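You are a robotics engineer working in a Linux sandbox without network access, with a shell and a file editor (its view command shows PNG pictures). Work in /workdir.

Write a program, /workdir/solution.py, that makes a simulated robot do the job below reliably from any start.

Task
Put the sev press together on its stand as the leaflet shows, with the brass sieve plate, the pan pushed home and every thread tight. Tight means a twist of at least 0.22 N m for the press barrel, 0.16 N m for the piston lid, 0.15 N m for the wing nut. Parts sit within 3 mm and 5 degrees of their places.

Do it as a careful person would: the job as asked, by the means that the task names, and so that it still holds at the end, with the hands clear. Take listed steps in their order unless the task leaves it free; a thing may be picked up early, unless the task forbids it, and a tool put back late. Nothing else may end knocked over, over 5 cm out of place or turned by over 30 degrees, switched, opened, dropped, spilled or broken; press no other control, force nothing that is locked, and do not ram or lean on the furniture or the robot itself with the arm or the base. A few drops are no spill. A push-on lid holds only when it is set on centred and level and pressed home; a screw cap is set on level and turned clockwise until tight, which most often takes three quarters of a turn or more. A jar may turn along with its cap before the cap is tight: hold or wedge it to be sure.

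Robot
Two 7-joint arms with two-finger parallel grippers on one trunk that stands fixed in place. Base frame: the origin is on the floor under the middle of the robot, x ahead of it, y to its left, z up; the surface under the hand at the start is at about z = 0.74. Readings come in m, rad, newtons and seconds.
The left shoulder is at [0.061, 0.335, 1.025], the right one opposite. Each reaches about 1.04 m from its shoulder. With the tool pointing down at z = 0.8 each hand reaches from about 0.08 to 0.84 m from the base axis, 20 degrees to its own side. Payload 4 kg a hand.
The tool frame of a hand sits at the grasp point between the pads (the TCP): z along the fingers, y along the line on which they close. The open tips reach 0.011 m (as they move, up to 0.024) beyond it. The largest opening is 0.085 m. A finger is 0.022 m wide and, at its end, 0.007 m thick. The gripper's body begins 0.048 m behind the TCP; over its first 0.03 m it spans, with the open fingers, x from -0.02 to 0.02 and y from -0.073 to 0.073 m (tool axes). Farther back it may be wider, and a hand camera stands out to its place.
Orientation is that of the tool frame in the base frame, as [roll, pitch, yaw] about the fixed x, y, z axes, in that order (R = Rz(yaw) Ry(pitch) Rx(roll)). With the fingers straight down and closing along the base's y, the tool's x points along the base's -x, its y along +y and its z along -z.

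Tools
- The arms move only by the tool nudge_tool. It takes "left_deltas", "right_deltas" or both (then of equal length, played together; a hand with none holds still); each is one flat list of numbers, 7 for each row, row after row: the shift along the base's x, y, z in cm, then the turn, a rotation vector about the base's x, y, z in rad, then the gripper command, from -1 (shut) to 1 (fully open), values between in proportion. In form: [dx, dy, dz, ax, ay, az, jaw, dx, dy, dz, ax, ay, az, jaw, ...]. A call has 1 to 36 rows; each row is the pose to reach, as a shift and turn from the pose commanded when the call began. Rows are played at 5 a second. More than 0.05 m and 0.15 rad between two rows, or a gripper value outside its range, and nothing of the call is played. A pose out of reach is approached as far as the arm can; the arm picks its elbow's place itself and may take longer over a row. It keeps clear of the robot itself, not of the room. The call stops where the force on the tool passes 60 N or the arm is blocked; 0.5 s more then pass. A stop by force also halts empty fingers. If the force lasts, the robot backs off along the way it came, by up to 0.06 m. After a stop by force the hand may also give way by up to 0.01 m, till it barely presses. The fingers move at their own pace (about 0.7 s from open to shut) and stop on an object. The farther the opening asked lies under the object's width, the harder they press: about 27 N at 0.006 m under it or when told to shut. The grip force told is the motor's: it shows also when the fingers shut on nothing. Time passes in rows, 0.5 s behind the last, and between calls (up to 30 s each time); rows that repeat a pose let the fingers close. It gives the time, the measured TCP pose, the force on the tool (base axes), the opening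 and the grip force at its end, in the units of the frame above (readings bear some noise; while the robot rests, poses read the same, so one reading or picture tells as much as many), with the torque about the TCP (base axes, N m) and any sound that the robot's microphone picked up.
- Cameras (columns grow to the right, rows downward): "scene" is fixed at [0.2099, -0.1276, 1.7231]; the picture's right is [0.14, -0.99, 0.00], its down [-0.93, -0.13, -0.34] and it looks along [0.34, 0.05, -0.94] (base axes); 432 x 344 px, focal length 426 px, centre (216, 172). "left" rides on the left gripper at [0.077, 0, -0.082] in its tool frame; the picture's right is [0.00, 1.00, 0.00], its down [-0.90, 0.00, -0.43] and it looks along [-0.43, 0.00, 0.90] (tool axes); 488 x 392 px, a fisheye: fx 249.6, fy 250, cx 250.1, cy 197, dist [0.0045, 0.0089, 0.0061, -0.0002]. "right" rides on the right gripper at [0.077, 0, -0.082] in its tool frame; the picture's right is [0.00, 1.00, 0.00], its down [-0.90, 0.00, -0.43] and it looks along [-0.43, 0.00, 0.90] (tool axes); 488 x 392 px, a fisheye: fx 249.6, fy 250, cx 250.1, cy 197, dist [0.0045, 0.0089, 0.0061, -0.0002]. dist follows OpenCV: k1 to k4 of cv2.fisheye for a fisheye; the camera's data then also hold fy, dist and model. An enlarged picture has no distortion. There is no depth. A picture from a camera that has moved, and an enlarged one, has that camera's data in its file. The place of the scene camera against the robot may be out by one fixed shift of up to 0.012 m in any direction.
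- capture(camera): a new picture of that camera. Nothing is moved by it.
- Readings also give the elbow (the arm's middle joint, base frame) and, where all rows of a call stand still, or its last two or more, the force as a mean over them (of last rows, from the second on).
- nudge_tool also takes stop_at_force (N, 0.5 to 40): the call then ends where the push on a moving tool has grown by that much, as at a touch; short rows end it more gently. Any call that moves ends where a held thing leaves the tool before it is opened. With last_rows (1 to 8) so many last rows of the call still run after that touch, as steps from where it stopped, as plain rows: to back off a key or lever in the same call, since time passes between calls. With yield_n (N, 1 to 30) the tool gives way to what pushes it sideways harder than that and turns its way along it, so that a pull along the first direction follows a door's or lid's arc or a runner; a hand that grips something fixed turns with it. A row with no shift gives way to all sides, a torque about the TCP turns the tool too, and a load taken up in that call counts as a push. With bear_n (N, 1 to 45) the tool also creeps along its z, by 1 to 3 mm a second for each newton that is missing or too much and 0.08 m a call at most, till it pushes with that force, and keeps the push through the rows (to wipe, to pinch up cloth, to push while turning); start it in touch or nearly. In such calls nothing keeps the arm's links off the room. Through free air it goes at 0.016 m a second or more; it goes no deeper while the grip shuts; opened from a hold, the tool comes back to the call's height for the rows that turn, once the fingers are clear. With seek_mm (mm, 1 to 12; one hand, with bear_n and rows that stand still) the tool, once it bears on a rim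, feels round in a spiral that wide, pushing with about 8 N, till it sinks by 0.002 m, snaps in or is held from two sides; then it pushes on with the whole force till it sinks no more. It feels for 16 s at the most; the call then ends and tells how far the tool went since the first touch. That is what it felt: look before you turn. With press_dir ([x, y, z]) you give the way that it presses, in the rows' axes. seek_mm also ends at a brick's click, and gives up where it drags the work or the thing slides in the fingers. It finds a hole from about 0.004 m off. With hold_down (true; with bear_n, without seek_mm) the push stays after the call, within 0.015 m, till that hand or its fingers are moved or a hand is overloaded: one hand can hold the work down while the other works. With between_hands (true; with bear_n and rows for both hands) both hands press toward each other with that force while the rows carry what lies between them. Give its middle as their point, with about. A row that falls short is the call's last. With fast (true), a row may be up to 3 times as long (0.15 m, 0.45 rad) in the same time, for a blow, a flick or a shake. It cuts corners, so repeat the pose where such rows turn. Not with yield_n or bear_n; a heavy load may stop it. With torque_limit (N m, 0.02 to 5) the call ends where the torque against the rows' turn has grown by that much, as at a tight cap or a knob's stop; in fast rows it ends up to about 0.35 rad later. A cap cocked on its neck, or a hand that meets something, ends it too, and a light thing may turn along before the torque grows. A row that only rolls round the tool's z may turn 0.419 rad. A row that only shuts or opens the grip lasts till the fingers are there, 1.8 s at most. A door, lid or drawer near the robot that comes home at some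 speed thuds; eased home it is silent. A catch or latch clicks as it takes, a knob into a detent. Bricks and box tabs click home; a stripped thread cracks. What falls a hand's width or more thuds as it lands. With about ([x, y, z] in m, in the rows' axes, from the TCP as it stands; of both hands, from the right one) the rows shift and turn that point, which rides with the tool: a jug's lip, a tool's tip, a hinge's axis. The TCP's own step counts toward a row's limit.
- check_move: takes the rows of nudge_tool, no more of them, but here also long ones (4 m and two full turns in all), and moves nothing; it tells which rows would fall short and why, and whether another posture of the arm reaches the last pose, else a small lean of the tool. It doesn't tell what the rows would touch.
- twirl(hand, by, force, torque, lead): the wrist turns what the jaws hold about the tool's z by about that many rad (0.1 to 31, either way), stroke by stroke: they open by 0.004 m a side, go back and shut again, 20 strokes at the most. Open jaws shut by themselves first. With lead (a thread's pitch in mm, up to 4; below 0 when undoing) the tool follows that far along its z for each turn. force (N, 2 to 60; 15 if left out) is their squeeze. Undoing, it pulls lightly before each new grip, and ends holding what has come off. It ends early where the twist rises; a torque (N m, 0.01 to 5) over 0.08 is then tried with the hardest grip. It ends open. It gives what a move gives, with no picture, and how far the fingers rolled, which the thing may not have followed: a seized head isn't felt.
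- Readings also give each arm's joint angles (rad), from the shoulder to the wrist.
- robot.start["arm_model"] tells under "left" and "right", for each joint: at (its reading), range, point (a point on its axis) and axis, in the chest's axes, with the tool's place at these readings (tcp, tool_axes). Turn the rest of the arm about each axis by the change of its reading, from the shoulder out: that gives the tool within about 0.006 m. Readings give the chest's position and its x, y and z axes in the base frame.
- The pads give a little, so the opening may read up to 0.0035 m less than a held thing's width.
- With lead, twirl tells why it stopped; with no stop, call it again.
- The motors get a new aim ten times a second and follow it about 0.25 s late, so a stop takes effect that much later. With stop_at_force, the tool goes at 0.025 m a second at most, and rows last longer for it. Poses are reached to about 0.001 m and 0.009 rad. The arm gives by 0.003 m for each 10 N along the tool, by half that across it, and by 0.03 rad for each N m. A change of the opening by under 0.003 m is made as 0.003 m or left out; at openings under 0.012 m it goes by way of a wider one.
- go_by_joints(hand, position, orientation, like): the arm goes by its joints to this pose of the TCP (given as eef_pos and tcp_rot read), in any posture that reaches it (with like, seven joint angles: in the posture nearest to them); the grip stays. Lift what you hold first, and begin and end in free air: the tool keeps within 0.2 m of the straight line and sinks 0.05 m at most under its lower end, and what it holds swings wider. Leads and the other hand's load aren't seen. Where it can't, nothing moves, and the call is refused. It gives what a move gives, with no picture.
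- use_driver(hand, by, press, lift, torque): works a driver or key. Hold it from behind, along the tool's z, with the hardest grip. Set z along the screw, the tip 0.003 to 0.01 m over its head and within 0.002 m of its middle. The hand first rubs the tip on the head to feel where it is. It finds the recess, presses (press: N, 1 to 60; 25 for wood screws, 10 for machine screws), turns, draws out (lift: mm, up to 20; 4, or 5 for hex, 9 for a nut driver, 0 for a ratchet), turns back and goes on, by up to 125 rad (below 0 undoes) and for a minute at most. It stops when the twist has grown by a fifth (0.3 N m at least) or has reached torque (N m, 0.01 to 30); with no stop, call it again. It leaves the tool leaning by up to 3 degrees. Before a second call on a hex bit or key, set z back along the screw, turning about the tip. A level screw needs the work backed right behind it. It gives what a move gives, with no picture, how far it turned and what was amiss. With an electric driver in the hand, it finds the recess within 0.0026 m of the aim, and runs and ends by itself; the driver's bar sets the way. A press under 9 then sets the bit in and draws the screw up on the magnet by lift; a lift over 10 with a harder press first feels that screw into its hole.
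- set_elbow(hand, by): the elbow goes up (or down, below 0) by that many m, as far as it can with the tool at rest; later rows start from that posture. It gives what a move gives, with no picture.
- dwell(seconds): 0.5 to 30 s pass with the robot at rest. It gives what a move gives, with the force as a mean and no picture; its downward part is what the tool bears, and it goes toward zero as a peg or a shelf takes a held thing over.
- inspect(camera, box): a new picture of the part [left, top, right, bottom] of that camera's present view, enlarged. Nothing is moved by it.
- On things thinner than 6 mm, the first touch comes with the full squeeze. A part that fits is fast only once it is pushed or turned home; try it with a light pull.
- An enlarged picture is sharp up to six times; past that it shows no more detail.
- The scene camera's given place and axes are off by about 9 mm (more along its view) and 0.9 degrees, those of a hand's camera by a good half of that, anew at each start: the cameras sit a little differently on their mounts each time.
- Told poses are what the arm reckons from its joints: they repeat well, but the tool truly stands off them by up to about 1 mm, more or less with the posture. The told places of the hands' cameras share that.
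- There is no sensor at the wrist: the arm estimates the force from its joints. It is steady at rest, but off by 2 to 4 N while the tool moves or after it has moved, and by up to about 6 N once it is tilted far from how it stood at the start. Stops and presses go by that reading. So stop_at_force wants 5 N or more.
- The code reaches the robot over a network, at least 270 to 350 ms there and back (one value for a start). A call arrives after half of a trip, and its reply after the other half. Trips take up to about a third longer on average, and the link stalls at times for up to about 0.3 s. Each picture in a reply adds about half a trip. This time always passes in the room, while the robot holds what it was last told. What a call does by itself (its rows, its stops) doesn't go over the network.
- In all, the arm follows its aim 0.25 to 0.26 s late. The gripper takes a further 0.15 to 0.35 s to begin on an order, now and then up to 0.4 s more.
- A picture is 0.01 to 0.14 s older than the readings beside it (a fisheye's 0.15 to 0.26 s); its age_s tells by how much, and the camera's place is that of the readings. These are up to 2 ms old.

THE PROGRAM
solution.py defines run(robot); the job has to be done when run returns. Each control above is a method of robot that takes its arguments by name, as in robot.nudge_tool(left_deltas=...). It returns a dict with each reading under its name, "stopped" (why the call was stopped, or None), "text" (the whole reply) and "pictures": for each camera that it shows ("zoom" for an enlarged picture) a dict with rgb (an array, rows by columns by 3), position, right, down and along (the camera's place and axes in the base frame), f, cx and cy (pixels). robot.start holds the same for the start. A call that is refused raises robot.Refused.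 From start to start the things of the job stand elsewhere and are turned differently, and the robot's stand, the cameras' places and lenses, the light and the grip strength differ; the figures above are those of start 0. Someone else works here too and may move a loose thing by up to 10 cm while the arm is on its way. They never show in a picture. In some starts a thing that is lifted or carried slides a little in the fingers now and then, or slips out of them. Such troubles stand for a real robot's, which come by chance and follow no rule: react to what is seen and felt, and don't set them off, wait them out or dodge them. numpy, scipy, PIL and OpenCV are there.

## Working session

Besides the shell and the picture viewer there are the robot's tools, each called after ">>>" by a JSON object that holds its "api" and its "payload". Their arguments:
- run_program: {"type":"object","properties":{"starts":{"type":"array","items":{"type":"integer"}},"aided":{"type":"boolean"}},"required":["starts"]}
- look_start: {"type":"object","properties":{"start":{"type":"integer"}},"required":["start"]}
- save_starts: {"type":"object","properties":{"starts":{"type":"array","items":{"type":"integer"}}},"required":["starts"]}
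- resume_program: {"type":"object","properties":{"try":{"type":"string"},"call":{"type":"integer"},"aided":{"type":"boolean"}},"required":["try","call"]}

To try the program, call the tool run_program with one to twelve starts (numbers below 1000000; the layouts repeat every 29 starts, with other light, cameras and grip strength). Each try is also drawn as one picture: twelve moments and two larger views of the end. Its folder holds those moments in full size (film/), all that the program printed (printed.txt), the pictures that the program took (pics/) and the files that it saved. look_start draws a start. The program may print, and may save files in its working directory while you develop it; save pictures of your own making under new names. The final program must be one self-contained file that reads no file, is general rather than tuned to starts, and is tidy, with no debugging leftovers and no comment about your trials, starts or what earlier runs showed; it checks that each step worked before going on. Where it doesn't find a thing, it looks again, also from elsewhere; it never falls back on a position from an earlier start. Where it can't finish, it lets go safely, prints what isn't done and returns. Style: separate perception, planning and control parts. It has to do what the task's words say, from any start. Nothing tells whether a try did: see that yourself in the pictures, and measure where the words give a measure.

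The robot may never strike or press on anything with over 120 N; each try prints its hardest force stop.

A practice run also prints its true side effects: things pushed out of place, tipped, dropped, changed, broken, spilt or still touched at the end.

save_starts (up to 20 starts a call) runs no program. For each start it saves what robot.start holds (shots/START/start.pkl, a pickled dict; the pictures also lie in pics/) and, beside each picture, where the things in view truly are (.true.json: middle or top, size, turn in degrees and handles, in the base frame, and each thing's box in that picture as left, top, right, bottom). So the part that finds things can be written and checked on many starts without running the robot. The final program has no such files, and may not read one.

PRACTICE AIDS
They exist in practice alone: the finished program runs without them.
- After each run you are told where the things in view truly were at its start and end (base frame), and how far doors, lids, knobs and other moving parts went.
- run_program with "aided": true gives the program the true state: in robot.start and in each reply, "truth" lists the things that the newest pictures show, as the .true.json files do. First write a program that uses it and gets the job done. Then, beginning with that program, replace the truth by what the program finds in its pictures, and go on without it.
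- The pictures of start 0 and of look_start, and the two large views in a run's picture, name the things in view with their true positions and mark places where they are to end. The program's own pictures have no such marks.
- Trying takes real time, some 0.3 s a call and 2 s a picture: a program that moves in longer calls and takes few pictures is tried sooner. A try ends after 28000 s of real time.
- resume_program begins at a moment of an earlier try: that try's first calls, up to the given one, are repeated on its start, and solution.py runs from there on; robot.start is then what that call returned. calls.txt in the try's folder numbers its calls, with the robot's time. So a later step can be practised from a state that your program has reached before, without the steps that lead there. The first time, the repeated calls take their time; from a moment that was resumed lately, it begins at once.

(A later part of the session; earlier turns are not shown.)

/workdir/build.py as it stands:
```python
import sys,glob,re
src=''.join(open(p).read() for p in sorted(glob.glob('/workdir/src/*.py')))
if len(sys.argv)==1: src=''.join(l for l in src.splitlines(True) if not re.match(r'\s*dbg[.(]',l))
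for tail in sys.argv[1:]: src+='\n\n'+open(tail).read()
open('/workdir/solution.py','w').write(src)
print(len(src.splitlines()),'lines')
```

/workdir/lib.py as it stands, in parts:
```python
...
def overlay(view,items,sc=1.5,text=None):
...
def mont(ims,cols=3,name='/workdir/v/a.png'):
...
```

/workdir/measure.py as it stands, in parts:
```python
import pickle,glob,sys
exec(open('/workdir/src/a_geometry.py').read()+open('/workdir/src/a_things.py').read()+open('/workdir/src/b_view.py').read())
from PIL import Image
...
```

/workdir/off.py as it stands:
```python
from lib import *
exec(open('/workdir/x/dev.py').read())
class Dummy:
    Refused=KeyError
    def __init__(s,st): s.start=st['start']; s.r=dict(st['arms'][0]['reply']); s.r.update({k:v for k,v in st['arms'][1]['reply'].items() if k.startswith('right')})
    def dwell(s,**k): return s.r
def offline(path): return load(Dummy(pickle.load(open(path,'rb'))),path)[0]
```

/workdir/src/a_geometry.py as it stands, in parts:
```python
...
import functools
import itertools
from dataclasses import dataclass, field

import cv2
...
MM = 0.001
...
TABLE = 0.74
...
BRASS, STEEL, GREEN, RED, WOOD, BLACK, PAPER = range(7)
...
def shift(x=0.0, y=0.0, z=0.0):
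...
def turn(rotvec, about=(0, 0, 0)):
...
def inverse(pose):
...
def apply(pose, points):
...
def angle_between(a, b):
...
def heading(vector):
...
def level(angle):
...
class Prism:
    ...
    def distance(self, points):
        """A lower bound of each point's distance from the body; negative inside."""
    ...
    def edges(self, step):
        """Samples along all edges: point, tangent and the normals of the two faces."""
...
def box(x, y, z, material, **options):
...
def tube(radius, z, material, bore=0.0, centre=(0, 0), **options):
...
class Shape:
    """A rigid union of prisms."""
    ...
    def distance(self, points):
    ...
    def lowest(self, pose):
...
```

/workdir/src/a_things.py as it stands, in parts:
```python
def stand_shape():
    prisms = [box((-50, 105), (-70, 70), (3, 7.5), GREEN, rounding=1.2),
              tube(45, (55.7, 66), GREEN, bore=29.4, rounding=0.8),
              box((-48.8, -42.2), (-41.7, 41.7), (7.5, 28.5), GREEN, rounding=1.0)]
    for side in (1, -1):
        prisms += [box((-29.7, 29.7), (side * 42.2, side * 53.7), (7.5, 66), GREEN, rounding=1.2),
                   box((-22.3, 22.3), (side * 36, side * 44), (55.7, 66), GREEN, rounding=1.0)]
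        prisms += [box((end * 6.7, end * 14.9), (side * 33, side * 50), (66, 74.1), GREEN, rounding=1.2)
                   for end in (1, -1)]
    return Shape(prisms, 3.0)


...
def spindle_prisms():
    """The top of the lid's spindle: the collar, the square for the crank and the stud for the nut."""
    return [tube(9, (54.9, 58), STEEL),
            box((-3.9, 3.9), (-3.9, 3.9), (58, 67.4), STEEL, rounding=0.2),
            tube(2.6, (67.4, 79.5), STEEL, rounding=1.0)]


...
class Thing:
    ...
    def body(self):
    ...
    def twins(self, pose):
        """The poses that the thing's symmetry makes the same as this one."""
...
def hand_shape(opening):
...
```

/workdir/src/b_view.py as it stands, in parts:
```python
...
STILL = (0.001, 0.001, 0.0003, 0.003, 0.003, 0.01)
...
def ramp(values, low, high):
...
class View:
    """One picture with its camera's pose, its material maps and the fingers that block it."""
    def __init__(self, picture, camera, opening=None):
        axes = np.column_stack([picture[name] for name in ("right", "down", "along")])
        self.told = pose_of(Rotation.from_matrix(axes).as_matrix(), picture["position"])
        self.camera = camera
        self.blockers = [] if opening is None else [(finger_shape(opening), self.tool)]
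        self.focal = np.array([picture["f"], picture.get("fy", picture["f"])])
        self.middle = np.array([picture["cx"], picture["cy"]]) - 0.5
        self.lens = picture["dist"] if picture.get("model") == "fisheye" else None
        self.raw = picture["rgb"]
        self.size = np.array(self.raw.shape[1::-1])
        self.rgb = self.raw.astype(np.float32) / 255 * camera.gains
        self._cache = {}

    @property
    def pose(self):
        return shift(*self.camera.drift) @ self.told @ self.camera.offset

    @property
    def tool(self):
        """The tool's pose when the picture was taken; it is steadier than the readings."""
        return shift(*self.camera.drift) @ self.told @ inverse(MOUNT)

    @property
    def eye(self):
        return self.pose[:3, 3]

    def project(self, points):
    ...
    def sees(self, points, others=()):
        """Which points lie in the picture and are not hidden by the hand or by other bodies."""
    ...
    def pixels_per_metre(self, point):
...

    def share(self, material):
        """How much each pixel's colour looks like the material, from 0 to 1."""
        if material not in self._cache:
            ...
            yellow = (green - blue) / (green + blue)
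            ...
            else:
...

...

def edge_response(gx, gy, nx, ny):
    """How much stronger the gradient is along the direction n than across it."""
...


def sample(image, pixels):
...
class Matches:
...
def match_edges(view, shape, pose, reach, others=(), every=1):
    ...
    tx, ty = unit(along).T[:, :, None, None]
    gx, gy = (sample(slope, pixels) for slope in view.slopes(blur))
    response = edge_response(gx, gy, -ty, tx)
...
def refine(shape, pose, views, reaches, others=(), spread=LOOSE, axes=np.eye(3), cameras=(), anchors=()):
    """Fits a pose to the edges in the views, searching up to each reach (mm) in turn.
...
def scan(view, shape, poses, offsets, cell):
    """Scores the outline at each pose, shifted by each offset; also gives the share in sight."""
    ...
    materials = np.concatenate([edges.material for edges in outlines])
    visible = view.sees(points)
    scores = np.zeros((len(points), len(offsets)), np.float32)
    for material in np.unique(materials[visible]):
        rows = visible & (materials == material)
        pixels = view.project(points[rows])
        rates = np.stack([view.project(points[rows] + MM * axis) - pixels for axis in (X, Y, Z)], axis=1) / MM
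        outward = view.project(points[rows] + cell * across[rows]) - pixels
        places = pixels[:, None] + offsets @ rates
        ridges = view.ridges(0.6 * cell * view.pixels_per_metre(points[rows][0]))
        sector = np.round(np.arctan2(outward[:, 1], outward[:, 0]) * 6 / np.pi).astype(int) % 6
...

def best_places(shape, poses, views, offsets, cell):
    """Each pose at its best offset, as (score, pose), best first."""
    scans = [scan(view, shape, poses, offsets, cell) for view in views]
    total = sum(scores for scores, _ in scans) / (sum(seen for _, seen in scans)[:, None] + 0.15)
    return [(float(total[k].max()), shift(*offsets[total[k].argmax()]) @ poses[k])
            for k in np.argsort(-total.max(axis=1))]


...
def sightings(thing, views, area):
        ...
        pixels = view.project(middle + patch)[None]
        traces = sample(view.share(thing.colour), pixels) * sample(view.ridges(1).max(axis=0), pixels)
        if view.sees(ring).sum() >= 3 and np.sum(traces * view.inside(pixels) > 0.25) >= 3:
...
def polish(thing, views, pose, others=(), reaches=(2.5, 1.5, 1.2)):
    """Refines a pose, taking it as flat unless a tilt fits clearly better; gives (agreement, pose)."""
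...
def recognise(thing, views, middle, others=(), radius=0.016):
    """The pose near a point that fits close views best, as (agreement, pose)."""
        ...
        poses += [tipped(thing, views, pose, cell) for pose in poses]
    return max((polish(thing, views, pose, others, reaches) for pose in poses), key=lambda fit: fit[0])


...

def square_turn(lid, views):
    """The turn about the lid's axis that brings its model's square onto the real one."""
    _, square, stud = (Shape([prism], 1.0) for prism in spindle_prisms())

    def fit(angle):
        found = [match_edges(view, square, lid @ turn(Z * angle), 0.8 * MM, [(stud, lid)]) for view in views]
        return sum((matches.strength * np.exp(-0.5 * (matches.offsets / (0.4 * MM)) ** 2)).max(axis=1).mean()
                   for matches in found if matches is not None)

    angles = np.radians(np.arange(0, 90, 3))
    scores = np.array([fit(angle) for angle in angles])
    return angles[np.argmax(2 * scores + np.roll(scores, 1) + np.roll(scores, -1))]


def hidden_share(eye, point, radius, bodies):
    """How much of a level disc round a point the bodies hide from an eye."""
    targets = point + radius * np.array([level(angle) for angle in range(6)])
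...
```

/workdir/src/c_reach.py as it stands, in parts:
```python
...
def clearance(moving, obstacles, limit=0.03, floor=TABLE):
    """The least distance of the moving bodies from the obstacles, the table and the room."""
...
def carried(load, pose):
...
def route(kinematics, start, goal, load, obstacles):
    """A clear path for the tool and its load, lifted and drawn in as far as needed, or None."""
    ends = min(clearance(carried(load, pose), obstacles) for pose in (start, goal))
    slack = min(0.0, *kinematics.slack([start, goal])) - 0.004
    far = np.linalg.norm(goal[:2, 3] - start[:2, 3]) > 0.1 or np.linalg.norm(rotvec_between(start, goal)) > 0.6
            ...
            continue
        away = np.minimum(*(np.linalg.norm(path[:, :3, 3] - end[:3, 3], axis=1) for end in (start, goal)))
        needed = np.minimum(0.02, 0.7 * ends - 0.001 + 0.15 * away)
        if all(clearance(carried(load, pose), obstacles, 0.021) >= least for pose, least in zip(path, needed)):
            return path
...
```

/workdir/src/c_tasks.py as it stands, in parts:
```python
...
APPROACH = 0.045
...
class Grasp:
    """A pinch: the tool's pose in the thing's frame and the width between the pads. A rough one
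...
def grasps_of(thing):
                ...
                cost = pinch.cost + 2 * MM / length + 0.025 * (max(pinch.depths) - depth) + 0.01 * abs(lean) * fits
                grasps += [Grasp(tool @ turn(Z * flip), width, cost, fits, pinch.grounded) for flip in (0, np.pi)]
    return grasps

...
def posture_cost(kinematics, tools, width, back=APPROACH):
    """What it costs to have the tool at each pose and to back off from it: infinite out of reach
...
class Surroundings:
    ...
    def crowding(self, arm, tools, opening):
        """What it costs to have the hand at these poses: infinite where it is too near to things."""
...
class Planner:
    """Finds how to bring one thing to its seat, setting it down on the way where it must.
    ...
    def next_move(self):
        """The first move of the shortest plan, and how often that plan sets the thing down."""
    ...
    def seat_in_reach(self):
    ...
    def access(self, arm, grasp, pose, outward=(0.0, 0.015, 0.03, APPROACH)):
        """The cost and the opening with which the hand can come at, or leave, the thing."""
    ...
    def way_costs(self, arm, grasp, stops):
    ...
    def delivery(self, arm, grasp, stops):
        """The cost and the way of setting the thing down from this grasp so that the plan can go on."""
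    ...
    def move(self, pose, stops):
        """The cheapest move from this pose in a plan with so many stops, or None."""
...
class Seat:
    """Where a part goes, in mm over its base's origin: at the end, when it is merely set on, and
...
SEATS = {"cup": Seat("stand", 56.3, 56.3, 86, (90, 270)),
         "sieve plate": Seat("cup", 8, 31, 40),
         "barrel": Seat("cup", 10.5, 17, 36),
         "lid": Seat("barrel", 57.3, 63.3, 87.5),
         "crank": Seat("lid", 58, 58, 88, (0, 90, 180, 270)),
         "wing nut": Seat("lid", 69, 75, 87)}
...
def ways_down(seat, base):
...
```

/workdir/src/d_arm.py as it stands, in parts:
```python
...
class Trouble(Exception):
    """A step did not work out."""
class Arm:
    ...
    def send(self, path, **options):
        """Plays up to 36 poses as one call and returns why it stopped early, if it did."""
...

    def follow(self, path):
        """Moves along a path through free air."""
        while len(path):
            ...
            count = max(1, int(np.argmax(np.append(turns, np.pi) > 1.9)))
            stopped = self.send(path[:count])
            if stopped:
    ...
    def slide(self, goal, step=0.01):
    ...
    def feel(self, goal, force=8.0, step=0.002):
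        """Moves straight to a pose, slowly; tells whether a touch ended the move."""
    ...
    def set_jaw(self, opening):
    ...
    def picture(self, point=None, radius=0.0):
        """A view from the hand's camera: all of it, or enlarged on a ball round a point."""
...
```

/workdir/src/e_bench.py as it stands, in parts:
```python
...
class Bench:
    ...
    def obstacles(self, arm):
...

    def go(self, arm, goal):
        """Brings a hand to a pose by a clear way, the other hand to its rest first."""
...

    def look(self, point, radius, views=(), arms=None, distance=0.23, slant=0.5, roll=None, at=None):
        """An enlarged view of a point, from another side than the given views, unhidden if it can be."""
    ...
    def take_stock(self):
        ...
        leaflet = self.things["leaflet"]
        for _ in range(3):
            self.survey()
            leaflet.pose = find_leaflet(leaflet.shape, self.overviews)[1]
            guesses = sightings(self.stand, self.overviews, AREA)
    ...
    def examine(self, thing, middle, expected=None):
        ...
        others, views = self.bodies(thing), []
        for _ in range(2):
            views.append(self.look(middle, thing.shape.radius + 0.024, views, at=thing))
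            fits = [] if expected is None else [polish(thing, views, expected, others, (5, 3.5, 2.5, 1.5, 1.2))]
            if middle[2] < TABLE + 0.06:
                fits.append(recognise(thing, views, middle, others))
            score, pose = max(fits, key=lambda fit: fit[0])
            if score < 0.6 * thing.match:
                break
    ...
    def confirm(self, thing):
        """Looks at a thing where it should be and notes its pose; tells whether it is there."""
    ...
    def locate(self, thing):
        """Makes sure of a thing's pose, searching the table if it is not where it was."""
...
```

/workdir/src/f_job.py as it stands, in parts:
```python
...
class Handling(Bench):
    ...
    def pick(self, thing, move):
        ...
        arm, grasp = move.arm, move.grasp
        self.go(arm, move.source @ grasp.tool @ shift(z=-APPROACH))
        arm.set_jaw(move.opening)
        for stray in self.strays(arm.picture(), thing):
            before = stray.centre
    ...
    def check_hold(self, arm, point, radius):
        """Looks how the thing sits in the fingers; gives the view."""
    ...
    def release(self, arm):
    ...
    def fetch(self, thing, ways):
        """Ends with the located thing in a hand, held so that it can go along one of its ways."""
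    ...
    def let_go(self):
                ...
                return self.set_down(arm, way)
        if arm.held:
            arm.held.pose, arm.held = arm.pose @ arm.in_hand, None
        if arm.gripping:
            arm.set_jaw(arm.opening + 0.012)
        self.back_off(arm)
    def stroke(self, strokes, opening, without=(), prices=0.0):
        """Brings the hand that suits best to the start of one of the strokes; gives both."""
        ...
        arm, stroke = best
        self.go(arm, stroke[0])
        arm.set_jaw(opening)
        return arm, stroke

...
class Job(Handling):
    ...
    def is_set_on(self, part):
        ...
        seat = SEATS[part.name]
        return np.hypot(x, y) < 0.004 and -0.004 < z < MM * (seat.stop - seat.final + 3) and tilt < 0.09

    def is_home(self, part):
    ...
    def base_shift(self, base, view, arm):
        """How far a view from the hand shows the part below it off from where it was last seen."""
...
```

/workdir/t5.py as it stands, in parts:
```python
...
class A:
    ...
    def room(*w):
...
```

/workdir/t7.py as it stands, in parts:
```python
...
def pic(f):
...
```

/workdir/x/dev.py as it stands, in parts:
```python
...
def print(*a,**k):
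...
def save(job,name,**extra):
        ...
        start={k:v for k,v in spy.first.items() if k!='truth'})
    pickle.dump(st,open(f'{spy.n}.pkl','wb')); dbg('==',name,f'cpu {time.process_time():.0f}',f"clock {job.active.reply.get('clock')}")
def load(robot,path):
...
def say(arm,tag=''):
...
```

```bash
cd /workdir && cat > t8.py <<'E'
from t7 import *
job=offline(R+'/333.pkl'); lid=job.things['lid']; cam=job.arms[1].camera
vs=[View(pic(f'{R}/pics/{n}_zoom.png'),cam,0.074) for n in (385,387,409,411,462,464,490,492,529,532,557,559)]
collar,square,stud=spindle_prisms()
rnd=Shape([collar,stud],0.7)
ims=[]
for v in vs[:6]:
    p=refine(rnd,lid.pose,[v],(1.5,1,.7,.5),[(Shape([square]),lid.pose)],STILL)
    print((p[:3,3]-lid.pose[:3,3])*1e3)
    p=p@turn(Z*(np.radians(-155)-heading(p[:,0])))
    im=overlay(v,[(Shape(spindle_prisms(),1.0),p)],3)
    c=((v.project(apply(p,0.066*Z))+.5)*3).astype(int); ims.append(im[c[1]-260:c[1]+260,c[0]-260:c[0]+260])
mont(ims)
E
python t8.py
```

```text
[-0.1919  0.1231  0.0391]
[-0.3649 -0.4429  0.0408]
[-0.5197  0.3363  0.0429]
[ 0.2867 -0.4625  0.0937]
[ 0.5084  1.1622 -0.0571]
[-0.1839  1.0481  0.0358]
```

View /workdir/v/a.png

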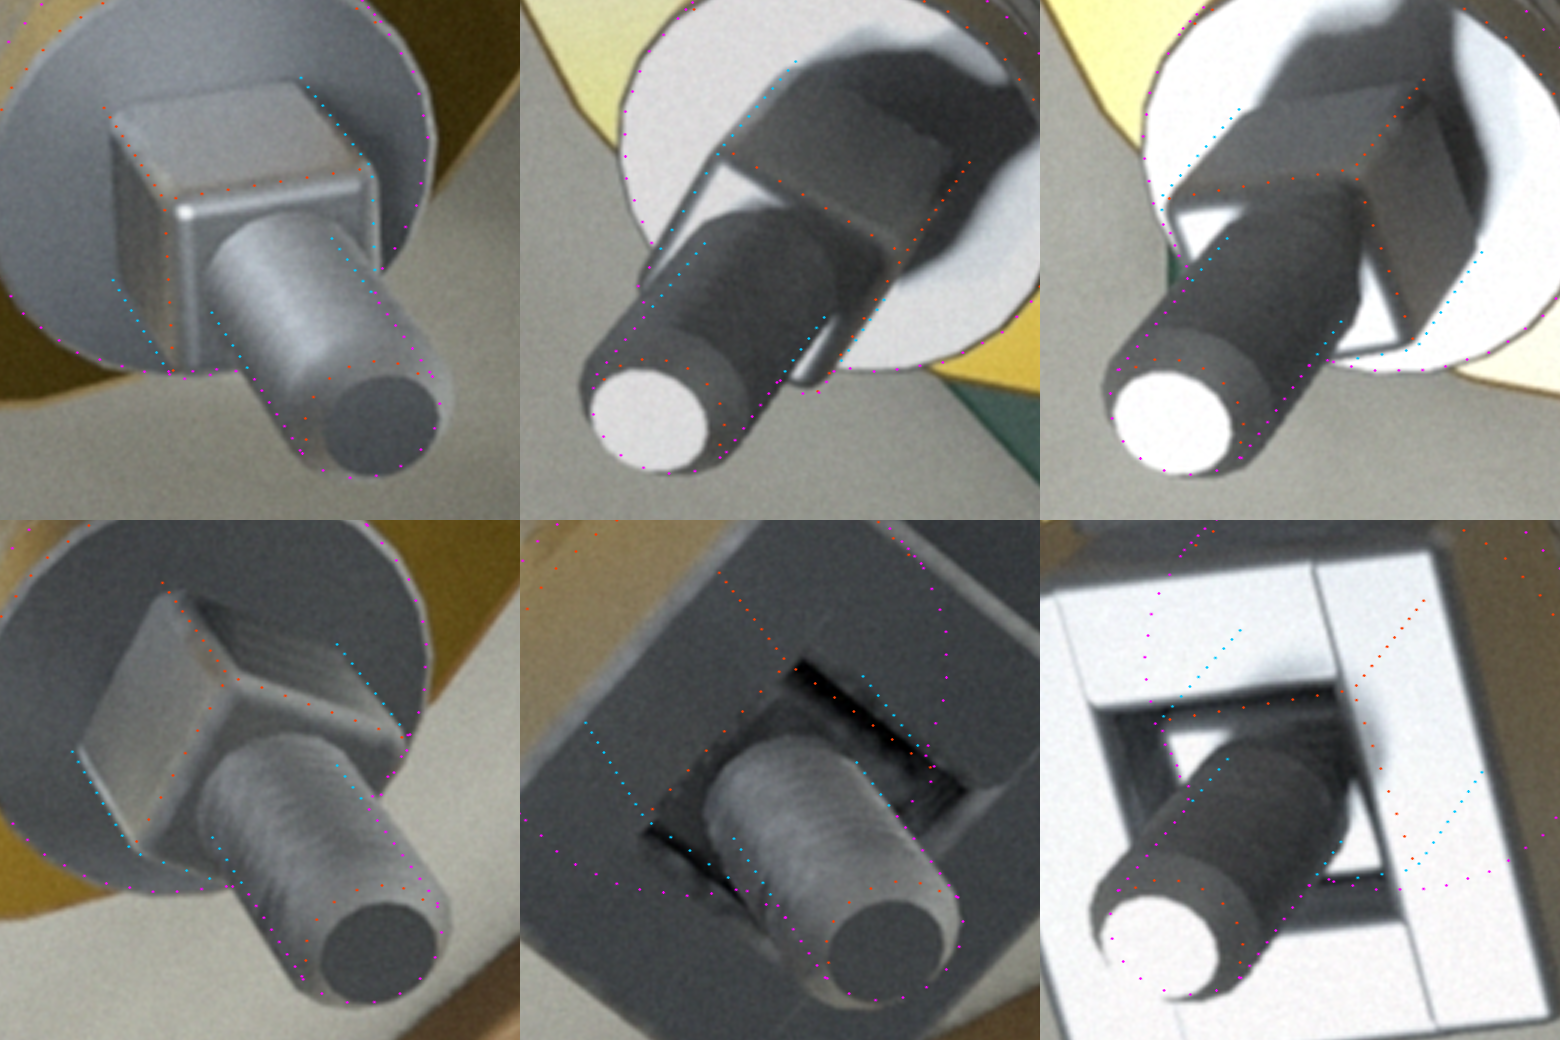

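```bash
cd /workdir && cat > t8.py <<'E'
from t7 import *
job=offline(R+'/333.pkl'); lid=job.things['lid']; cam=job.arms[1].camera
vs=[View(pic(f'{R}/pics/{n}_zoom.png'),cam,0.074) for n in (385,387,409,411)]
def sq(lid,views,zs=(67.4,),pw=0.5):
    along, across = np.meshgrid(np.linspace(-3.2, 3.2, 17), np.linspace(2.7, 4.9, 12))
    angles = np.radians(np.arange(0, 360, 1))
    scores=np.zeros(len(angles))
    for z in zs:
      strip = np.stack([across, along, np.full_like(along, z)], -1) * MM
      for view in views:
        light=np.log(cv2.GaussianBlur(view.rgb[...,1],(0,0),1.0)+0.2)
        for k,a in enumerate(angles):
            d=np.diff(sample(light,view.project(apply(lid@turn(Z*a),strip))),axis=0)
            d=np.sign(d)*np.abs(d)**pw
            scores[k]+=(d.mean(axis=1)**2).sum()
    s=scores.reshape(4,-1).sum(0)
    return (np.argmax(s)+np.degrees(heading(lid[:,0])))%90, s.max()/np.median(s)
for zs in ((67.4,),(58,67.4)):
  for pw in (1,.5,.25):
    print(zs,pw,[np.round(sq(lid.pose,v,zs,pw),1).tolist() for v in ([vs[0]],[vs[1]],[vs[2]],[vs[3]],vs[:2],vs[2:])])
E
python t8.py
```

```text
(67.4,) 1 [[25.1, 6.7], [23.1, 5.9], [62.1, 1.7], [25.1, 3.7], [24.1, 5.9], [25.1, 1.9]]
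(67.4,) 0.5 [[25.1, 5.5], [22.1, 4.1], [60.1, 1.2], [26.1, 3.2], [24.1, 4.6], [26.1, 2.1]]
(67.4,) 0.25 [[26.1, 4.5], [22.1, 3.3], [30.1, 1.2], [26.1, 2.7], [24.1, 3.7], [26.1, 2.0]]
(58, 67.4) 1 [[26.1, 5.4], [23.1, 3.4], [24.1, 1.5], [25.1, 3.5], [24.1, 3.6], [25.1, 1.7]]
(58, 67.4) 0.5 [[25.1, 4.4], [22.1, 2.0], [25.1, 1.4], [25.1, 3.1], [24.1, 2.5], [25.1, 1.8]]
(58, 67.4) 0.25 [[26.1, 3.6], [22.1, 1.5], [26.1, 1.4], [26.1, 2.7], [24.1, 2.1], [26.1, 1.7]]
```

```bash
cd /workdir && python - <<'E'
import re
def sub(f,a,b,n=1):
    s=open(f).read(); assert s.count(a)>=1,(f,a); assert n==0 or s.count(a)==n,(f,a,s.count(a)); open(f,'w').write(s.replace(a,b))
V='src/b_view.py'
s=open(V).read()
i=s.index('    def share(self, material):'); j=s.index('def edge_response')
s=s[:i]+'''    @functools.lru_cache(maxsize=24)
    def share(self, material):
        """How much each pixel's colour looks like the material, from 0 to 1."""
        red, green, blue = cv2.split(cv2.GaussianBlur(self.rgb, (0, 0), 0.8) + 0.02)
        yellow = (green - blue) / (green + blue)
        warm = (red - green) / (red + green)
        if material == BRASS:
            matt = ramp(yellow, 0.26, 0.38) * ramp(warm, 0.42, 0.34)
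            shine = ramp(yellow, 0.05, 0.10) * ramp(warm, 0.055, 0.03) * ramp(green, 0.7, 0.85)
            return np.maximum(matt, shine) * ramp(warm, -0.08, -0.04)
        if material == GREEN:
            return ramp(-warm, 0.06, 0.13) * ramp(yellow, -0.03, 0.02)
        if material == RED:
            return ramp(warm - yellow, 0.06, 0.13) * ramp(warm, 0.1, 0.16)
        if material == WOOD:
            return ramp(yellow, 0.05, 0.10) * ramp(yellow, 0.38, 0.26) * ramp(warm, 0.03, 0.08)
        if material == BLACK:
            return ramp(red + green + blue, 0.9, 0.6) * ramp(np.hypot(yellow, warm), 0.25, 0.15)
        return ramp(np.hypot(yellow, warm), 0.12, 0.07)

    @functools.lru_cache(maxsize=10)
    def slopes(self, blur):
        """Brightness and colour gradients at a blur, relative to the local brightness."""
        mix = np.array([[0.3, 0.55, 0.15], [1.2, -1.2, 0], [0.5, 0.7, -1.2]], np.float32)
        image = cv2.GaussianBlur(self.rgb @ mix.T, (0, 0), blur)
        light = cv2.GaussianBlur(image[..., 0], (0, 0), 2 * blur)[..., None] + 0.1
        gain = 2.5 * math.hypot(blur, 1.0) / 8 / light
        return [cv2.Sobel(image, -1, *order) * gain for order in ((1, 0), (0, 1))]

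    @functools.lru_cache(maxsize=8)
    def ridges(self, blur):
        """Edge strength from 0 to 1 for each of six directions across the edge."""
        gx, gy = self.slopes(blur)
        response = np.array([edge_response(gx, gy, *level(angle)[:2].astype(np.float32))
                             for angle in np.arange(6) * np.pi / 6])
        return response / (response + 0.15)


def blur_step(blur):
    """The nearest of a few blurs, so that the gradients can be used again."""
    return float(2 ** (np.round(2 * np.log2(max(blur, 1.0))) / 2))


'''+s[j:]
s=s.replace('''        self.rgb = self.raw.astype(np.float32) / 255 * camera.gains
        self._cache = {}
''','''
    @property
    def rgb(self):
        return self.raw.astype(np.float32) / 255 * self.camera.gains
''')
s=s.replace('view.slopes(blur))','view.slopes(blur_step(blur)))')
s=s.replace('ridges = view.ridges(0.6 * cell * view.pixels_per_metre(points[rows][0]))','ridges = view.ridges(blur)')
s=s.replace('''    visible = view.sees(points)
    scores = np.zeros((len(points), len(offsets)), np.float32)
''','''    visible = view.sees(points)
    blur = blur_step(0.6 * cell * view.pixels_per_metre(apply(poses[0], shape.centre)))
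    scores = np.zeros((len(points), len(offsets)), np.float32)
''')
s=s.replace('places = pixels[:, None] + offsets @ rates','places = (pixels[:, None] + offsets @ rates).astype(np.float32)')
s=s.replace('outward = view.project(points[rows] + cell * across[rows]) - pixels','outward = (view.project(points[rows] + cell * across[rows]) - pixels).astype(np.float32)')
s=s.replace('''    scans = [scan(view, shape, poses, offsets, cell) for view in views]
    total = sum(scores for scores, _ in scans) / (sum(seen for _, seen in scans)[:, None] + 0.15)
    return [(float(total[k].max()), shift(*offsets[total[k].argmax()]) @ poses[k])
            for k in np.argsort(-total.max(axis=1))]
''','''    places, batch = [], 1 + 6000 // len(offsets)
    for first in range(0, len(poses), batch):
        some = poses[first:first + batch]
        scans = [scan(view, shape, some, offsets, cell) for view in views]
        totals = sum(scores for scores, _ in scans) / (sum(seen for _, seen in scans)[:, None] + 0.15)
        places += [(float(total.max()), shift(*offsets[total.argmax()]) @ pose) for total, pose in zip(totals, some)]
    return sorted(places, key=lambda place: -place[0])
''')
s=s.replace('sample(view.ridges(1).max(axis=0), pixels)','sample(view.ridges(1.0).max(axis=0), pixels)')
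i=s.index('def square_turn'); j=s.index('def hidden_share')
s=s[:i]+'''def square_turn(lid, views):
    """The turn about the lid's axis that brings its model's square onto the real one: that in
    which brightness changes most evenly across the square's upper and lower edges."""
    along, across = np.meshgrid(np.linspace(-3.2, 3.2, 17), np.linspace(2.7, 4.9, 12))
    angles = np.radians(np.arange(360))
    scores = np.zeros(len(angles))
    for view, height in itertools.product(views, (58, 67.4)):
        light = np.log(cv2.GaussianBlur(view.rgb[..., 1], (0, 0), 1.0) + 0.2)
        strip = np.stack([across, along, np.full_like(along, height)], axis=-1) * MM
        for k, angle in enumerate(angles):
            steps = np.diff(sample(light, view.project(apply(lid @ turn(Z * angle), strip))), axis=0)
            scores[k] += np.sum(np.mean(np.sign(steps) * np.sqrt(np.abs(steps)), axis=1) ** 2)
    return angles[np.argmax(scores.reshape(4, -1).sum(axis=0))]


'''+s[j:]
open(V,'w').write(s)
sub('src/a_geometry.py','import itertools\n','import itertools\nimport math\n')
sub('src/a_geometry.py','from dataclasses import dataclass, field','from dataclasses import dataclass')
T='src/a_things.py'
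sub(T,'''    prisms = [box((-50, 105), (-70, 70), (3, 7.5), GREEN, rounding=1.2),
''','''    prisms = [box((-50, 105), (-70, 70), (3, 7.5), GREEN, rounding=1.2),
              box((20, 30), (-5, 5), (0, 3), GREEN),
''')
sub(T,'tube(2.6, (67.4, 79.5), STEEL, rounding=1.0)','tube(3, (67.4, 79.5), STEEL, rounding=1.2)')
R='src/c_reach.py'
sub(R,'''    ends = min(clearance(carried(load, pose), obstacles) for pose in (start, goal))
''','''    gaps = np.array([clearance(carried(load, pose), obstacles) for pose in (start, goal)])
    if gaps[1] < 0:
        return None
''')
sub(R,'''        away = np.minimum(*(np.linalg.norm(path[:, :3, 3] - end[:3, 3], axis=1) for end in (start, goal)))
        needed = np.minimum(0.02, 0.7 * ends - 0.001 + 0.15 * away)
''','''        away = np.linalg.norm(path[:, None, :3, 3] - [start[:3, 3], goal[:3, 3]], axis=-1)
        needed = np.minimum(0.02, (gaps - 0.3 * np.abs(gaps) - 0.001 + 0.15 * away).min(axis=1))
''')
sub('src/c_tasks.py','''                grasps += [Grasp(tool @ turn(Z * flip), width, cost, fits, pinch.grounded) for flip in (0, np.pi)]
''','''                for side in (tool, tool @ turn(Z * np.pi)):
                    blocks_view = fits and apply(inverse(side), thing.shape.centre)[0] > 0.015 and thing.name == "crank"
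                    grasps.append(Grasp(side, width, cost + 0.6 * blocks_view, fits, pinch.grounded))
''')
sub('src/c_tasks.py','"crank": Seat("lid", 58, 58, 88,','"crank": Seat("lid", 58, 58, 93,')
D='src/d_arm.py'
sub(D,'''    def follow(self, path):
        """Moves along a path through free air."""''','''    def follow(self, path, **options):
        """Moves along a path through free air."""''')
sub(D,'stopped = self.send(path[:count])','stopped = self.send(path[:count], **options)')
E_='src/e_bench.py'
s=open(E_).read()
i=s.index('    def go(self, arm, goal):'); j=s.index('    def look(')
s=s[:i]+'''    def go(self, arm, goal, opening=None):
        """Brings a hand to a pose by a clear way, the other hand to its rest first. Down among the
        things it goes gently, as one of them may have been moved."""
        if arm is not self.active:
            self.go(self.active, self.active.rest)
            self.active = arm
        if opening is not None and opening != arm.jaw:
            sweep = [(hand_shape(width), arm.pose) for width in np.linspace(arm.opening, opening, 4)]
            if clearance(sweep, self.obstacles(arm)) < 0.005:
                self.go(arm, arm.rest)
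            arm.set_jaw(opening)
        if np.allclose(goal, arm.pose, atol=0.001):
            return
        path = route(arm.kinematics, arm.pose, goal, arm.load, self.obstacles(arm))
        if path is None:
            legs = [route(arm.kinematics, *ends, arm.load, self.obstacles(arm))
                    for ends in ((arm.pose, arm.rest), (arm.rest, goal))]
            if any(leg is None for leg in legs):
                raise Trouble(f"there is no clear way for the {arm.side} arm")
            path = np.concatenate(legs)
        high = [k for k, pose in enumerate(path) if clearance(carried(arm.load, pose), [], floor=TABLE + 0.07) > 0]
        swift = max(high, default=-1) + 1
        arm.follow(path[:swift])
        arm.follow(path[swift:], stop_at_force=15)

'''+s[j:]
s=s.replace('''            fits = [] if expected is None else [polish(thing, views, expected, others, (5, 3.5, 2.5, 1.5, 1.2))]
            if middle[2] < TABLE + 0.06:
                fits.append(recognise(thing, views, middle, others))
            score, pose = max(fits, key=lambda fit: fit[0])
''','''            score, pose = 0.0, None
            if expected is not None:
                score, pose = polish(thing, views, expected, others, (5, 3.5, 2.5, 1.5, 1.2))
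            if middle[2] < TABLE + 0.06:
                other = recognise(thing, views, middle, others)
                if pose is None or other[0] > score + 0.04 * (score > thing.match):
                    score, pose = other
''')
open(E_,'w').write(s)
sub(V,'''    return max((polish(thing, views, pose, others, reaches) for pose in poses), key=lambda fit: fit[0])
''','''    fits = [polish(thing, views, pose, others, reaches) for pose in poses]
    return max(((score * (1 - buried((thing.shape, pose), others)), pose) for score, pose in fits),
               key=lambda fit: fit[0])


def buried(body, others):
    """The share of a body that would lie well inside the others."""
    points = apply(body[1], body[0].probes)
    return float(np.mean(np.any([shape.distance(apply(inverse(pose), points)) < -0.002 for shape, pose in others]
                                or [False], axis=0)))
''')
F='src/f_job.py'
sub(F,'''        self.go(arm, move.source @ grasp.tool @ shift(z=-APPROACH))
        arm.set_jaw(move.opening)
''','''        self.go(arm, move.source @ grasp.tool @ shift(z=-APPROACH), move.opening)
''')
sub(F,'''        self.go(arm, stroke[0])
        arm.set_jaw(opening)
''','''        self.go(arm, stroke[0], opening)
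''')
sub(F,'''        if arm.held:
            arm.held.pose, arm.held = arm.pose @ arm.in_hand, None
''','''        if arm.held:
            pose = arm.pose @ arm.in_hand
            arm.held.pose, arm.held = shift(z=TABLE + 0.005 - arm.held.shape.lowest(pose)) @ pose, None
''')
sub(F,'and tilt < 0.09\n','and tilt < 0.16\n')
sub(F,'''        for _ in range(2):
            views.append(self.look(top, 0.02, views, distance=0.16, at=lid))
''','''        for _ in range(3):
            views.append(self.look(top, 0.02, views, distance=0.16, at=lid))
''')
E
grep -n "field" src/*.py | head; grep -n "view.rgb\|\.rgb" src/*.py; cat t3.py | head -40
```

```text
src/b_view.py:100:        red, green, blue = cv2.split(cv2.GaussianBlur(self.rgb, (0, 0), 0.8) + 0.02)
src/b_view.py:121:        image = cv2.GaussianBlur(self.rgb @ mix.T, (0, 0), blur)
src/b_view.py:409:            line = np.log(sample(view.rgb[..., 1], view.project(points)).mean(axis=0) + 0.05)
src/b_view.py:476:        light = np.log(cv2.GaussianBlur(view.rgb[..., 1], (0, 0), 1.0) + 0.2)
from lib import *
things=press_things()
for s in map(int,sys.argv[1:]) if sys.argv[1:] else STARTS:
    d,cams,sp=calibrated(s); sv=[mk(e,cams) for e in d['views'] if e['tag']=='survey']; line=f'{s}:'; t0=time.time(); res={}
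    for th in things[3:]:
        tr=d['truth'].get(NAMES[th.name])
        if th.name=='leaflet':
            a,p=find_leaflet(th.shape,sv); line+=f" leaflet a{a:.2f} {((p[:2,3]+[.0965,0]-tr['centre'][:2])*1e3).round(0) if tr else p[:2,3].round(3)} {time.time()-t0:.0f}s;"; res[th.name]=p; continue
        vs=[mk(x,cams) for x in d['views'] if x['tag']==NAMES[th.name]]
        a,p=recognise(th,vs,np.array(tr['centre'])+np.random.RandomState(s).randn(3)*.004); res[th.name]=p
        line+=f" {th.name.split()[0]} a{a:.2f} e{np.linalg.norm(apply(p,th.shape.centre)-tr['centre'])*1e3:.1f} t{np.degrees(np.arccos(p[2,2]))-tr['tilt']:.0f}"
        if th.name=='barrel': line+=f' k{knurl_balance(p,vs):.1f}'
        line+=';'
    print(line,f'{time.time()-t0:.0f}s',flush=True); pickle.dump(res,open(f'data/found{s}.pkl','wb'))
```

```bash
cd /workdir && export OMP_NUM_THREADS=1 && ls data | tr '\n' ' '; (/usr/bin/time -v timeout 500 python t3.py 0 2 4 2>&1 | egrep "^[0-9]+:|Maximum res|Error|line" ) ; 
```

```text
0.pkl 13.pkl 17.pkl 18.pkl 19.pkl 2.pkl 20.pkl 21.pkl 23.pkl 25.pkl 4.pkl 6.pkl 7.pkl 8.pkl cal.pkl found0.pkl found13.pkl found17.pkl found18.pkl found19.pkl found2.pkl found20.pkl found21.pkl found23.pkl found25.pkl found4.pkl found6.pkl found7.pkl found8.pkl bash: line 124: /usr/bin/time: No such file or directory
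```

```bash
cd /workdir && export OMP_NUM_THREADS=1 && echo "import resource; print('rss',resource.getrusage(0).ru_maxrss/1e3)" >> t3.py && (timeout 500 python t3.py 0 2 4 & timeout 500 python t3.py 6 7 8; wait)
```

```text
6: leaflet a0.44 [5. 5.] 1s; pan a0.48 e1.0 t0; cup a0.64 e1.1 t0; sieve a0.69 e1.7 t0; slot a0.78 e2.1 t0; barrel a0.42 e1.4 t-0 k2.1; crank a0.43 e1.0 t-1; lid a0.50 e1.3 t0; wing a0.60 e0.8 t2; 17s
0: leaflet a0.43 [2. 3.] 1s; pan a0.43 e1.2 t1; cup a0.64 e1.4 t0; sieve a0.75 e1.0 t0; slot a0.74 e1.3 t0; barrel a0.42 e0.4 t0 k-2.1; crank a0.46 e0.8 t0; lid a0.50 e1.1 t0; wing a0.66 e0.8 t0; 18s
7: leaflet a0.46 [3. 2.] 1s; pan a0.44 e0.7 t0; cup a0.62 e0.7 t0; sieve a0.68 e0.8 t0; slot a0.75 e1.9 t0; barrel a0.41 e0.6 t-0 k-2.6; crank a0.40 e0.7 t0; lid a0.46 e0.8 t-0; wing a0.62 e0.6 t0; 17s
2: leaflet a0.46 [3. 2.] 1s; pan a0.47 e1.7 t0; cup a0.68 e0.7 t0; sieve a0.68 e0.4 t0; slot a0.77 e2.4 t0; barrel a0.46 e0.6 t0 k-2.2; crank a0.39 e1.3 t-1; lid a0.41 e0.3 t0; wing a0.51 e0.2 t-0; 16s
8: leaflet a0.47 [ 5. -5.] 1s; pan a0.46 e1.8 t0; cup a0.43 e1.4 t0; sieve a0.68 e2.1 t0; slot a0.75 e1.9 t0; barrel a0.50 e1.0 t0 k2.6; crank a0.48 e1.4 t0; lid a0.49 e1.1 t0; wing a0.63 e1.8 t-0; 15s
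rss 344.468
4: leaflet a0.44 [3. 1.] 1s; pan a0.53 e0.7 t0; cup a0.58 e0.8 t0; sieve a0.65 e0.6 t0; slot a0.77 e2.5 t0; barrel a0.44 e1.7 t0 k-2.2; crank a0.46 e0.6 t0; lid a0.41 e2.0 t0; wing a0.49 e1.4 t-0; 16s
rss 336.74
```

```bash
cd /workdir && python - <<'E'
s=open('x/dev.py').read()
s=s.replace("""f'cpu {time.process_time():.0f}',""","""f'cpu {time.process_time():.0f} rss {__import__("resource").getrusage(0).ru_maxrss//1000}',""")
open('x/dev.py','w').write(s)
E
cat > x/n3.py <<'E'
def run(robot):
    job,_=load(robot,'/workdir/runs/028_start0/402.pkl')
    crank,nut,lid=(job.things[n] for n in('crank','wing nut','lid'))
    print(job.confirm(crank),job.is_set_on(crank)); crank.fitted=True
    job.locate(nut)
    seat=SEATS['wing nut']
    move=job.fetch(nut,lambda:ways_down(seat,lid.pose))
    arm,(above,seated)=move.arm,move.way
    job.go(arm,above@inverse(arm.in_hand))
    save(job,'above',above=above)
    view=job.check_hold(arm,above[:3,3],0.04)
    goal=shift(*job.base_shift(lid,view,arm))@above
    arm.slide(goal@inverse(arm.in_hand))
    h=lambda:apply(inverse(lid.pose),(arm.pose@arm.in_hand)[:3,3])*1e3
    print('hover',h()); arm.picture(above[:3,3],0.03)
    arm.feel(shift(z=-0.02)@arm.pose,6.0,0.0007); print('down',h()); say(arm)
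    v=job.check_hold(arm,above[:3,3]-0.01*Z,0.03); print('down',h())
    save(job,'down',above=above)
    job.release(arm)
    job.confirm(nut); print(apply(inverse(lid.pose),nut.pose[:3,3])*1e3, np.degrees(angle_between(nut.pose[:3,2],Z)))
    save(job,'on')
E
python build.py x/dev.py x/n3.py
```

```text
2266 lines
```

>>> {"api": "resume_program", "payload": {"try": "028_start0", "call": 402, "aided": true}}

```text
start 0: the program crashed; ended at 1917 s after 187 calls; force stops 0; side effects: none; picture: runs/029_start0/film.png
truly, at the start (base frame, m): press stand middle [0.583, -0.035, 0.777], turned -85.0 degrees; catch pan middle [0.666, 0.234, 0.771], turned -95.0 degrees; lugged cup middle [0.514, 0.175, 0.762], turned -169.0 degrees; brass sieve plate middle [0.603, 0.124, 0.759], turned -95.0 degrees; crank middle [0.507, -0.415, 0.759], turned -22.0 degrees; press barrel middle [0.593, -0.174, 0.775], turned 136.0 degrees; piston lid middle [0.672, -0.327, 0.779], turned -161.0 degrees; wing nut middle [0.605, -0.317, 0.757], turned -98.0 degrees; barrel board middle [0.602, -0.274, 0.748], turned -87.0 degrees; cup and plate board middle [0.619, 0.183, 0.749], turned -95.0 degrees; steel slot plate middle [0.678, 0.118, 0.759], turned -95.0 degrees
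truly, at the end (base frame, m): press stand middle [0.583, -0.035, 0.777], turned -85.0 degrees; catch pan middle [0.6, -0.034, 0.769], turned -85.0 degrees; lugged cup middle [0.61, -0.032, 0.808], turned -85.0 degrees; crank middle [0.639, -0.019, 0.939], turned 22.0 degrees; press barrel middle [0.61, -0.032, 0.844], turned 174.0 degrees; piston lid middle [0.61, -0.032, 0.904], turned -157.0 degrees; wing nut middle [0.4, 0.0, 0.747], turned -40.0 degrees; cup and plate board middle [0.619, 0.183, 0.749], turned -95.0 degrees; steel slot plate middle [0.678, 0.118, 0.759], turned -95.0 degrees; barrel board middle [0.602, -0.274, 0.748], turned -87.0 degrees; press leaflet middle [0.873, -0.041, 0.873], turned -92.0 degrees
True True
Putting the wing nut aside.
Putting the wing nut aside.
Putting the wing nut aside.
Putting the wing nut aside.
Putting the wing nut aside.
Putting the wing nut aside.
Putting the wing nut aside.
Traceback (most recent call last):
  File "solution.py", line 2252, in run
    move=job.fetch(nut,lambda:ways_down(seat,lid.pose))
  File "solution.py", line 1911, in fetch
    raise Trouble(f"the {thing.name} could not be taken")
<run_path>.Trouble: the wing nut could not be taken
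```

```bash
cd /workdir && cat runs/029_start0/log.txt | head -40; cat > t9.py <<'E'
from off import *
job=offline('/workdir/runs/028_start0/402.pkl')
crank,nut,lid=(job.things[n] for n in('crank','wing nut','lid'))
crank.fitted=True
pl=Planner(nut,job.room(nut),ways_down(SEATS['wing nut'],lid.pose))
print(pl.seat_in_reach())
for arm in job.arms:
  for g in grasps_of(nut):
    if g.fits:
        ways,c=pl.way_costs(arm,g,0); k=np.argmin(c)
        print(arm.side,c.min().round(2),pl.room.crowding(arm,ways[k]@g.tool,g.width),pl.access(arm,g,ways[k][-1],(0.0,APPROACH)))
t=time.time();print(pl.next_move(),time.time()-t)
E
python t9.py
```

```text
407 examine crank 0.43 at[639 -19 939] tilt6 yaw23 err[0 0 0] T5,22 d[ 0.7  2.4 -2.6] 6.9deg
>> True True
411 examine wing nut 0.58 at[ 605 -315  757] tilt90 yaw-98 err[0 0 0] T90,-98 d[-0.1  0.4 -0.3] 0.6deg
411 plan wing nut
415 examine wing nut 0.58 at[ 605 -315  757] tilt90 yaw-98 err[0 0 0] T90,-98 d[ 0.  -0.7 -0.5] 0.1deg
>> Putting the wing nut aside.
421 hover wing nut 1.36 at[ 605 -315  758] tilt90 yaw-98 err[0 0 1] T90,-98 d[ 0.2 -0.1 -0.1] 0.1deg
423 grip 32.0mm 32.9mm [0.8 0.5 0.7]
427 set down [ 0.6 -0.  -0.1]
433 examine wing nut 0.56 at[400   0 748] tilt89 yaw-7 err[0 0 1] T90,-7 d[-0.6  0.2  0.3] 0.9deg
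437 examine wing nut 0.58 at[400   0 748] tilt90 yaw-7 err[0 0 1] T90,-7 d[-0.2 -0.   0.2] 0.6deg
437 plan wing nut
441 examine wing nut 0.57 at[400   0 748] tilt89 yaw-7 err[0 0 1] T90,-7 d[ 0.2 -0.2  0. ] 0.3deg
>> Putting the wing nut aside.
447 hover wing nut 1.21 at[400   1 748] tilt89 yaw-7 err[0 1 1] T90,-7 d[-0.3  0.5 -0. ] 0.1deg
449 grip 11.9mm 12.3mm [0.3 2.1 1.6]
452 set down [ 0.1  0.3 -0.1]
458 examine wing nut 0.53 at[400   0 748] tilt90 yaw-39 err[0 0 1] T90,-39 d[-0.1  0.1  0.3] 1.7deg
462 examine wing nut 0.53 at[400   0 748] tilt90 yaw-39 err[0 0 1] T90,-39 d[-0.2  0.  -0. ] 0.2deg
462 plan wing nut
466 examine wing nut 0.53 at[400   1 748] tilt90 yaw-39 err[0 1 1] T90,-39 d[0.2 0.1 0.2] 0.3deg
>> Putting the wing nut aside.
472 hover wing nut 1.11 at[400   1 748] tilt90 yaw-39 err[0 1 1] T90,-39 d[-0.   0.1 -0. ] 0.0deg
474 grip 11.9mm 11.9mm [-0.3  0.6  2.5]
477 set down [-0.1  0.4  0.1]
483 examine wing nut 0.50 at[400   0 747] tilt91 yaw-40 err[0 0 0] T90,-40 d[-0.2 -0.  -0.8] 1.0deg
487 examine wing nut 0.51 at[400   0 747] tilt90 yaw-40 err[0 0 0] T90,-40 d[-0.  -0.2 -0.7] 0.7deg
487 plan wing nut
491 examine wing nut 0.50 at[399   0 747] tilt90 yaw-40 err[-1  0  0] T90,-40 d[-0.2  0.1 -0.6] 0.5deg
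>> Putting the wing nut aside.
497 hover wing nut 1.12 at[400   0 748] tilt90 yaw-40 err[0 0 1] T90,-40 d[ 0.2 -0.  -0. ] 0.1deg
499 grip 11.9mm 11.8mm [-1.3 -0.1  1. ]
502 set down [-0.3  0.1 -0.1]
508 examine wing nut 0.52 at[400   1 747] tilt90 yaw-40 err[0 1 0] T90,-40 d[-0.1  0.5 -0.4] 0.9deg
512 examine wing nut 0.54 at[400   1 747] tilt90 yaw-40 err[0 1 0] T90,-40 d[ 0.  -0.  -0.1] 0.6deg
512 plan wing nut
516 examine wing nut 0.52 at[400   1 748] tilt90 yaw-40 err[0 1 1] T90,-40 d[0.3 0.2 0.2] 0.3deg
>> Putting the wing nut aside.
522 hover wing nut 1.15 at[400   1 748] tilt90 yaw-40 err[0 1 1] T90,-40 d[-0.2 -0.2 -0. ] 0.0deg
524 grip 11.9mm 11.8mm [-0.2  0.2  1.8]
True
left 0.23 7.395570986446986e-32 (7.395570986446986e-32, 0.0576)
left 0.23 7.395570986446986e-32 (7.395570986446986e-32, 0.0576)
left 0.24 7.395570986446986e-32 (7.395570986446986e-32, 0.0576)
left 0.24 7.395570986446986e-32 (7.395570986446986e-32, 0.0576)
left 0.0 7.395570986446986e-32 (7.395570986446986e-32, 0.0576)
left 0.07 7.395570986446986e-32 (7.395570986446986e-32, 0.0576)
left 0.0 7.395570986446986e-32 (7.395570986446986e-32, 0.0576)
left 0.07 7.395570986446986e-32 (7.395570986446986e-32, 0.0576)
left 0.07 7.395570986446986e-32 (7.395570986446986e-32, 0.0576)
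left 0.0 7.395570986446986e-32 (7.395570986446986e-32, 0.0576)
left 0.07 7.395570986446986e-32 (7.395570986446986e-32, 0.0576)
left 0.0 7.395570986446986e-32 (7.395570986446986e-32, 0.0576)
right 0.0 7.395570986446986e-32 (7.395570986446986e-32, 0.0576)
right 0.0 7.395570986446986e-32 (7.395570986446986e-32, 0.0576)
right 0.0 7.395570986446986e-32 (7.395570986446986e-32, 0.0576)
right 0.0 7.395570986446986e-32 (7.395570986446986e-32, 0.0576)
right 0.0 7.395570986446986e-32 (7.395570986446986e-32, 0.0576)
right 0.06 7.395570986446986e-32 (7.395570986446986e-32, 0.0576)
right 0.0 7.395570986446986e-32 (7.395570986446986e-32, 0.0576)
right 0.06 7.395570986446986e-32 (7.395570986446986e-32, 0.0576)
right 0.06 7.395570986446986e-32 (7.395570986446986e-32, 0.0576)
right 0.0 7.395570986446986e-32 (7.395570986446986e-32, 0.0576)
right 0.06 7.395570986446986e-32 (7.395570986446986e-32, 0.0576)
right 0.0 7.395570986446986e-32 (7.395570986446986e-32, 0.0576)
(None, None) 21.846794366836548
```

```bash
cd /workdir && cat > t9.py <<'E'
from off import *
job=offline('/workdir/runs/028_start0/402.pkl')
crank,nut,lid=(job.things[n] for n in('crank','wing nut','lid'))
crank.fitted=True
print(nut.pose, nut.shape.lowest(nut.pose))
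pl=Planner(nut,job.room(nut),ways_down(SEATS['wing nut'],lid.pose))
for arm in job.arms:
  for g in grasps_of(nut):
    if g.grounded:
        tools=nut.twins(nut.pose)@g.tool
        c=posture_cost(arm.kinematics,tools,g.width)
        ok=~((np.abs(tools[:, 2, 1]) > 0.08) | (tools[:, 2, 2] > -0.95))
        for k in np.flatnonzero(ok):
            print(arm.side,tools[k,2,:3].round(2),c[k].round(2),pl.access(arm,g,nut.twins(nut.pose)[k]),pl.way_costs(arm,g,1)[1].min(), pl.delivery(arm,g,1)[0])
E
python t9.py
```

```text
[[-0.1229  0.0471 -0.9913  0.6156]
 [-0.9441  0.3022  0.1314 -0.3164]
 [ 0.3058  0.9521  0.0073  0.7576]
 [ 0.      0.      0.      1.    ]] 0.75
left [ 0.17  0.03 -0.99] inf (inf, None) inf inf
left [-0.17 -0.03 -0.99] inf (inf, None) 0.39134190242908706 0.44938008063798174
left [-0.01  0.03 -1.  ] inf (0.7408792733021577, 0.0574) inf inf
left [ 0.01 -0.03 -1.  ] inf (0.7408792733021577, 0.0574) inf inf
left [ 0.01 -0.03 -1.  ] inf (0.7408792733021603, 0.0574) inf inf
left [-0.01  0.03 -1.  ] inf (0.7408792733021603, 0.0574) inf inf
left [-0.17 -0.03 -0.99] inf (inf, None) 0.505341902429087 0.5633800806379818
left [ 0.17  0.03 -0.99] inf (inf, None) inf inf
right [ 0.17  0.03 -0.99] 0.25 (inf, None) inf inf
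right [-0.17 -0.03 -0.99] inf (inf, None) 0.40509536568180493 0.4386657455552141
right [-0.01  0.03 -1.  ] 0.02 (0.7408792733021577, 0.0574) inf inf
right [ 0.01 -0.03 -1.  ] inf (0.7408792733021577, 0.0574) inf inf
right [ 0.01 -0.03 -1.  ] inf (0.7408792733021603, 0.0574) inf inf
right [-0.01  0.03 -1.  ] 0.02 (0.7408792733021603, 0.0574) inf inf
right [-0.17 -0.03 -0.99] inf (inf, None) 0.5070953656818049 0.5406657455552142
right [ 0.17  0.03 -0.99] 0.25 (inf, None) inf inf
```

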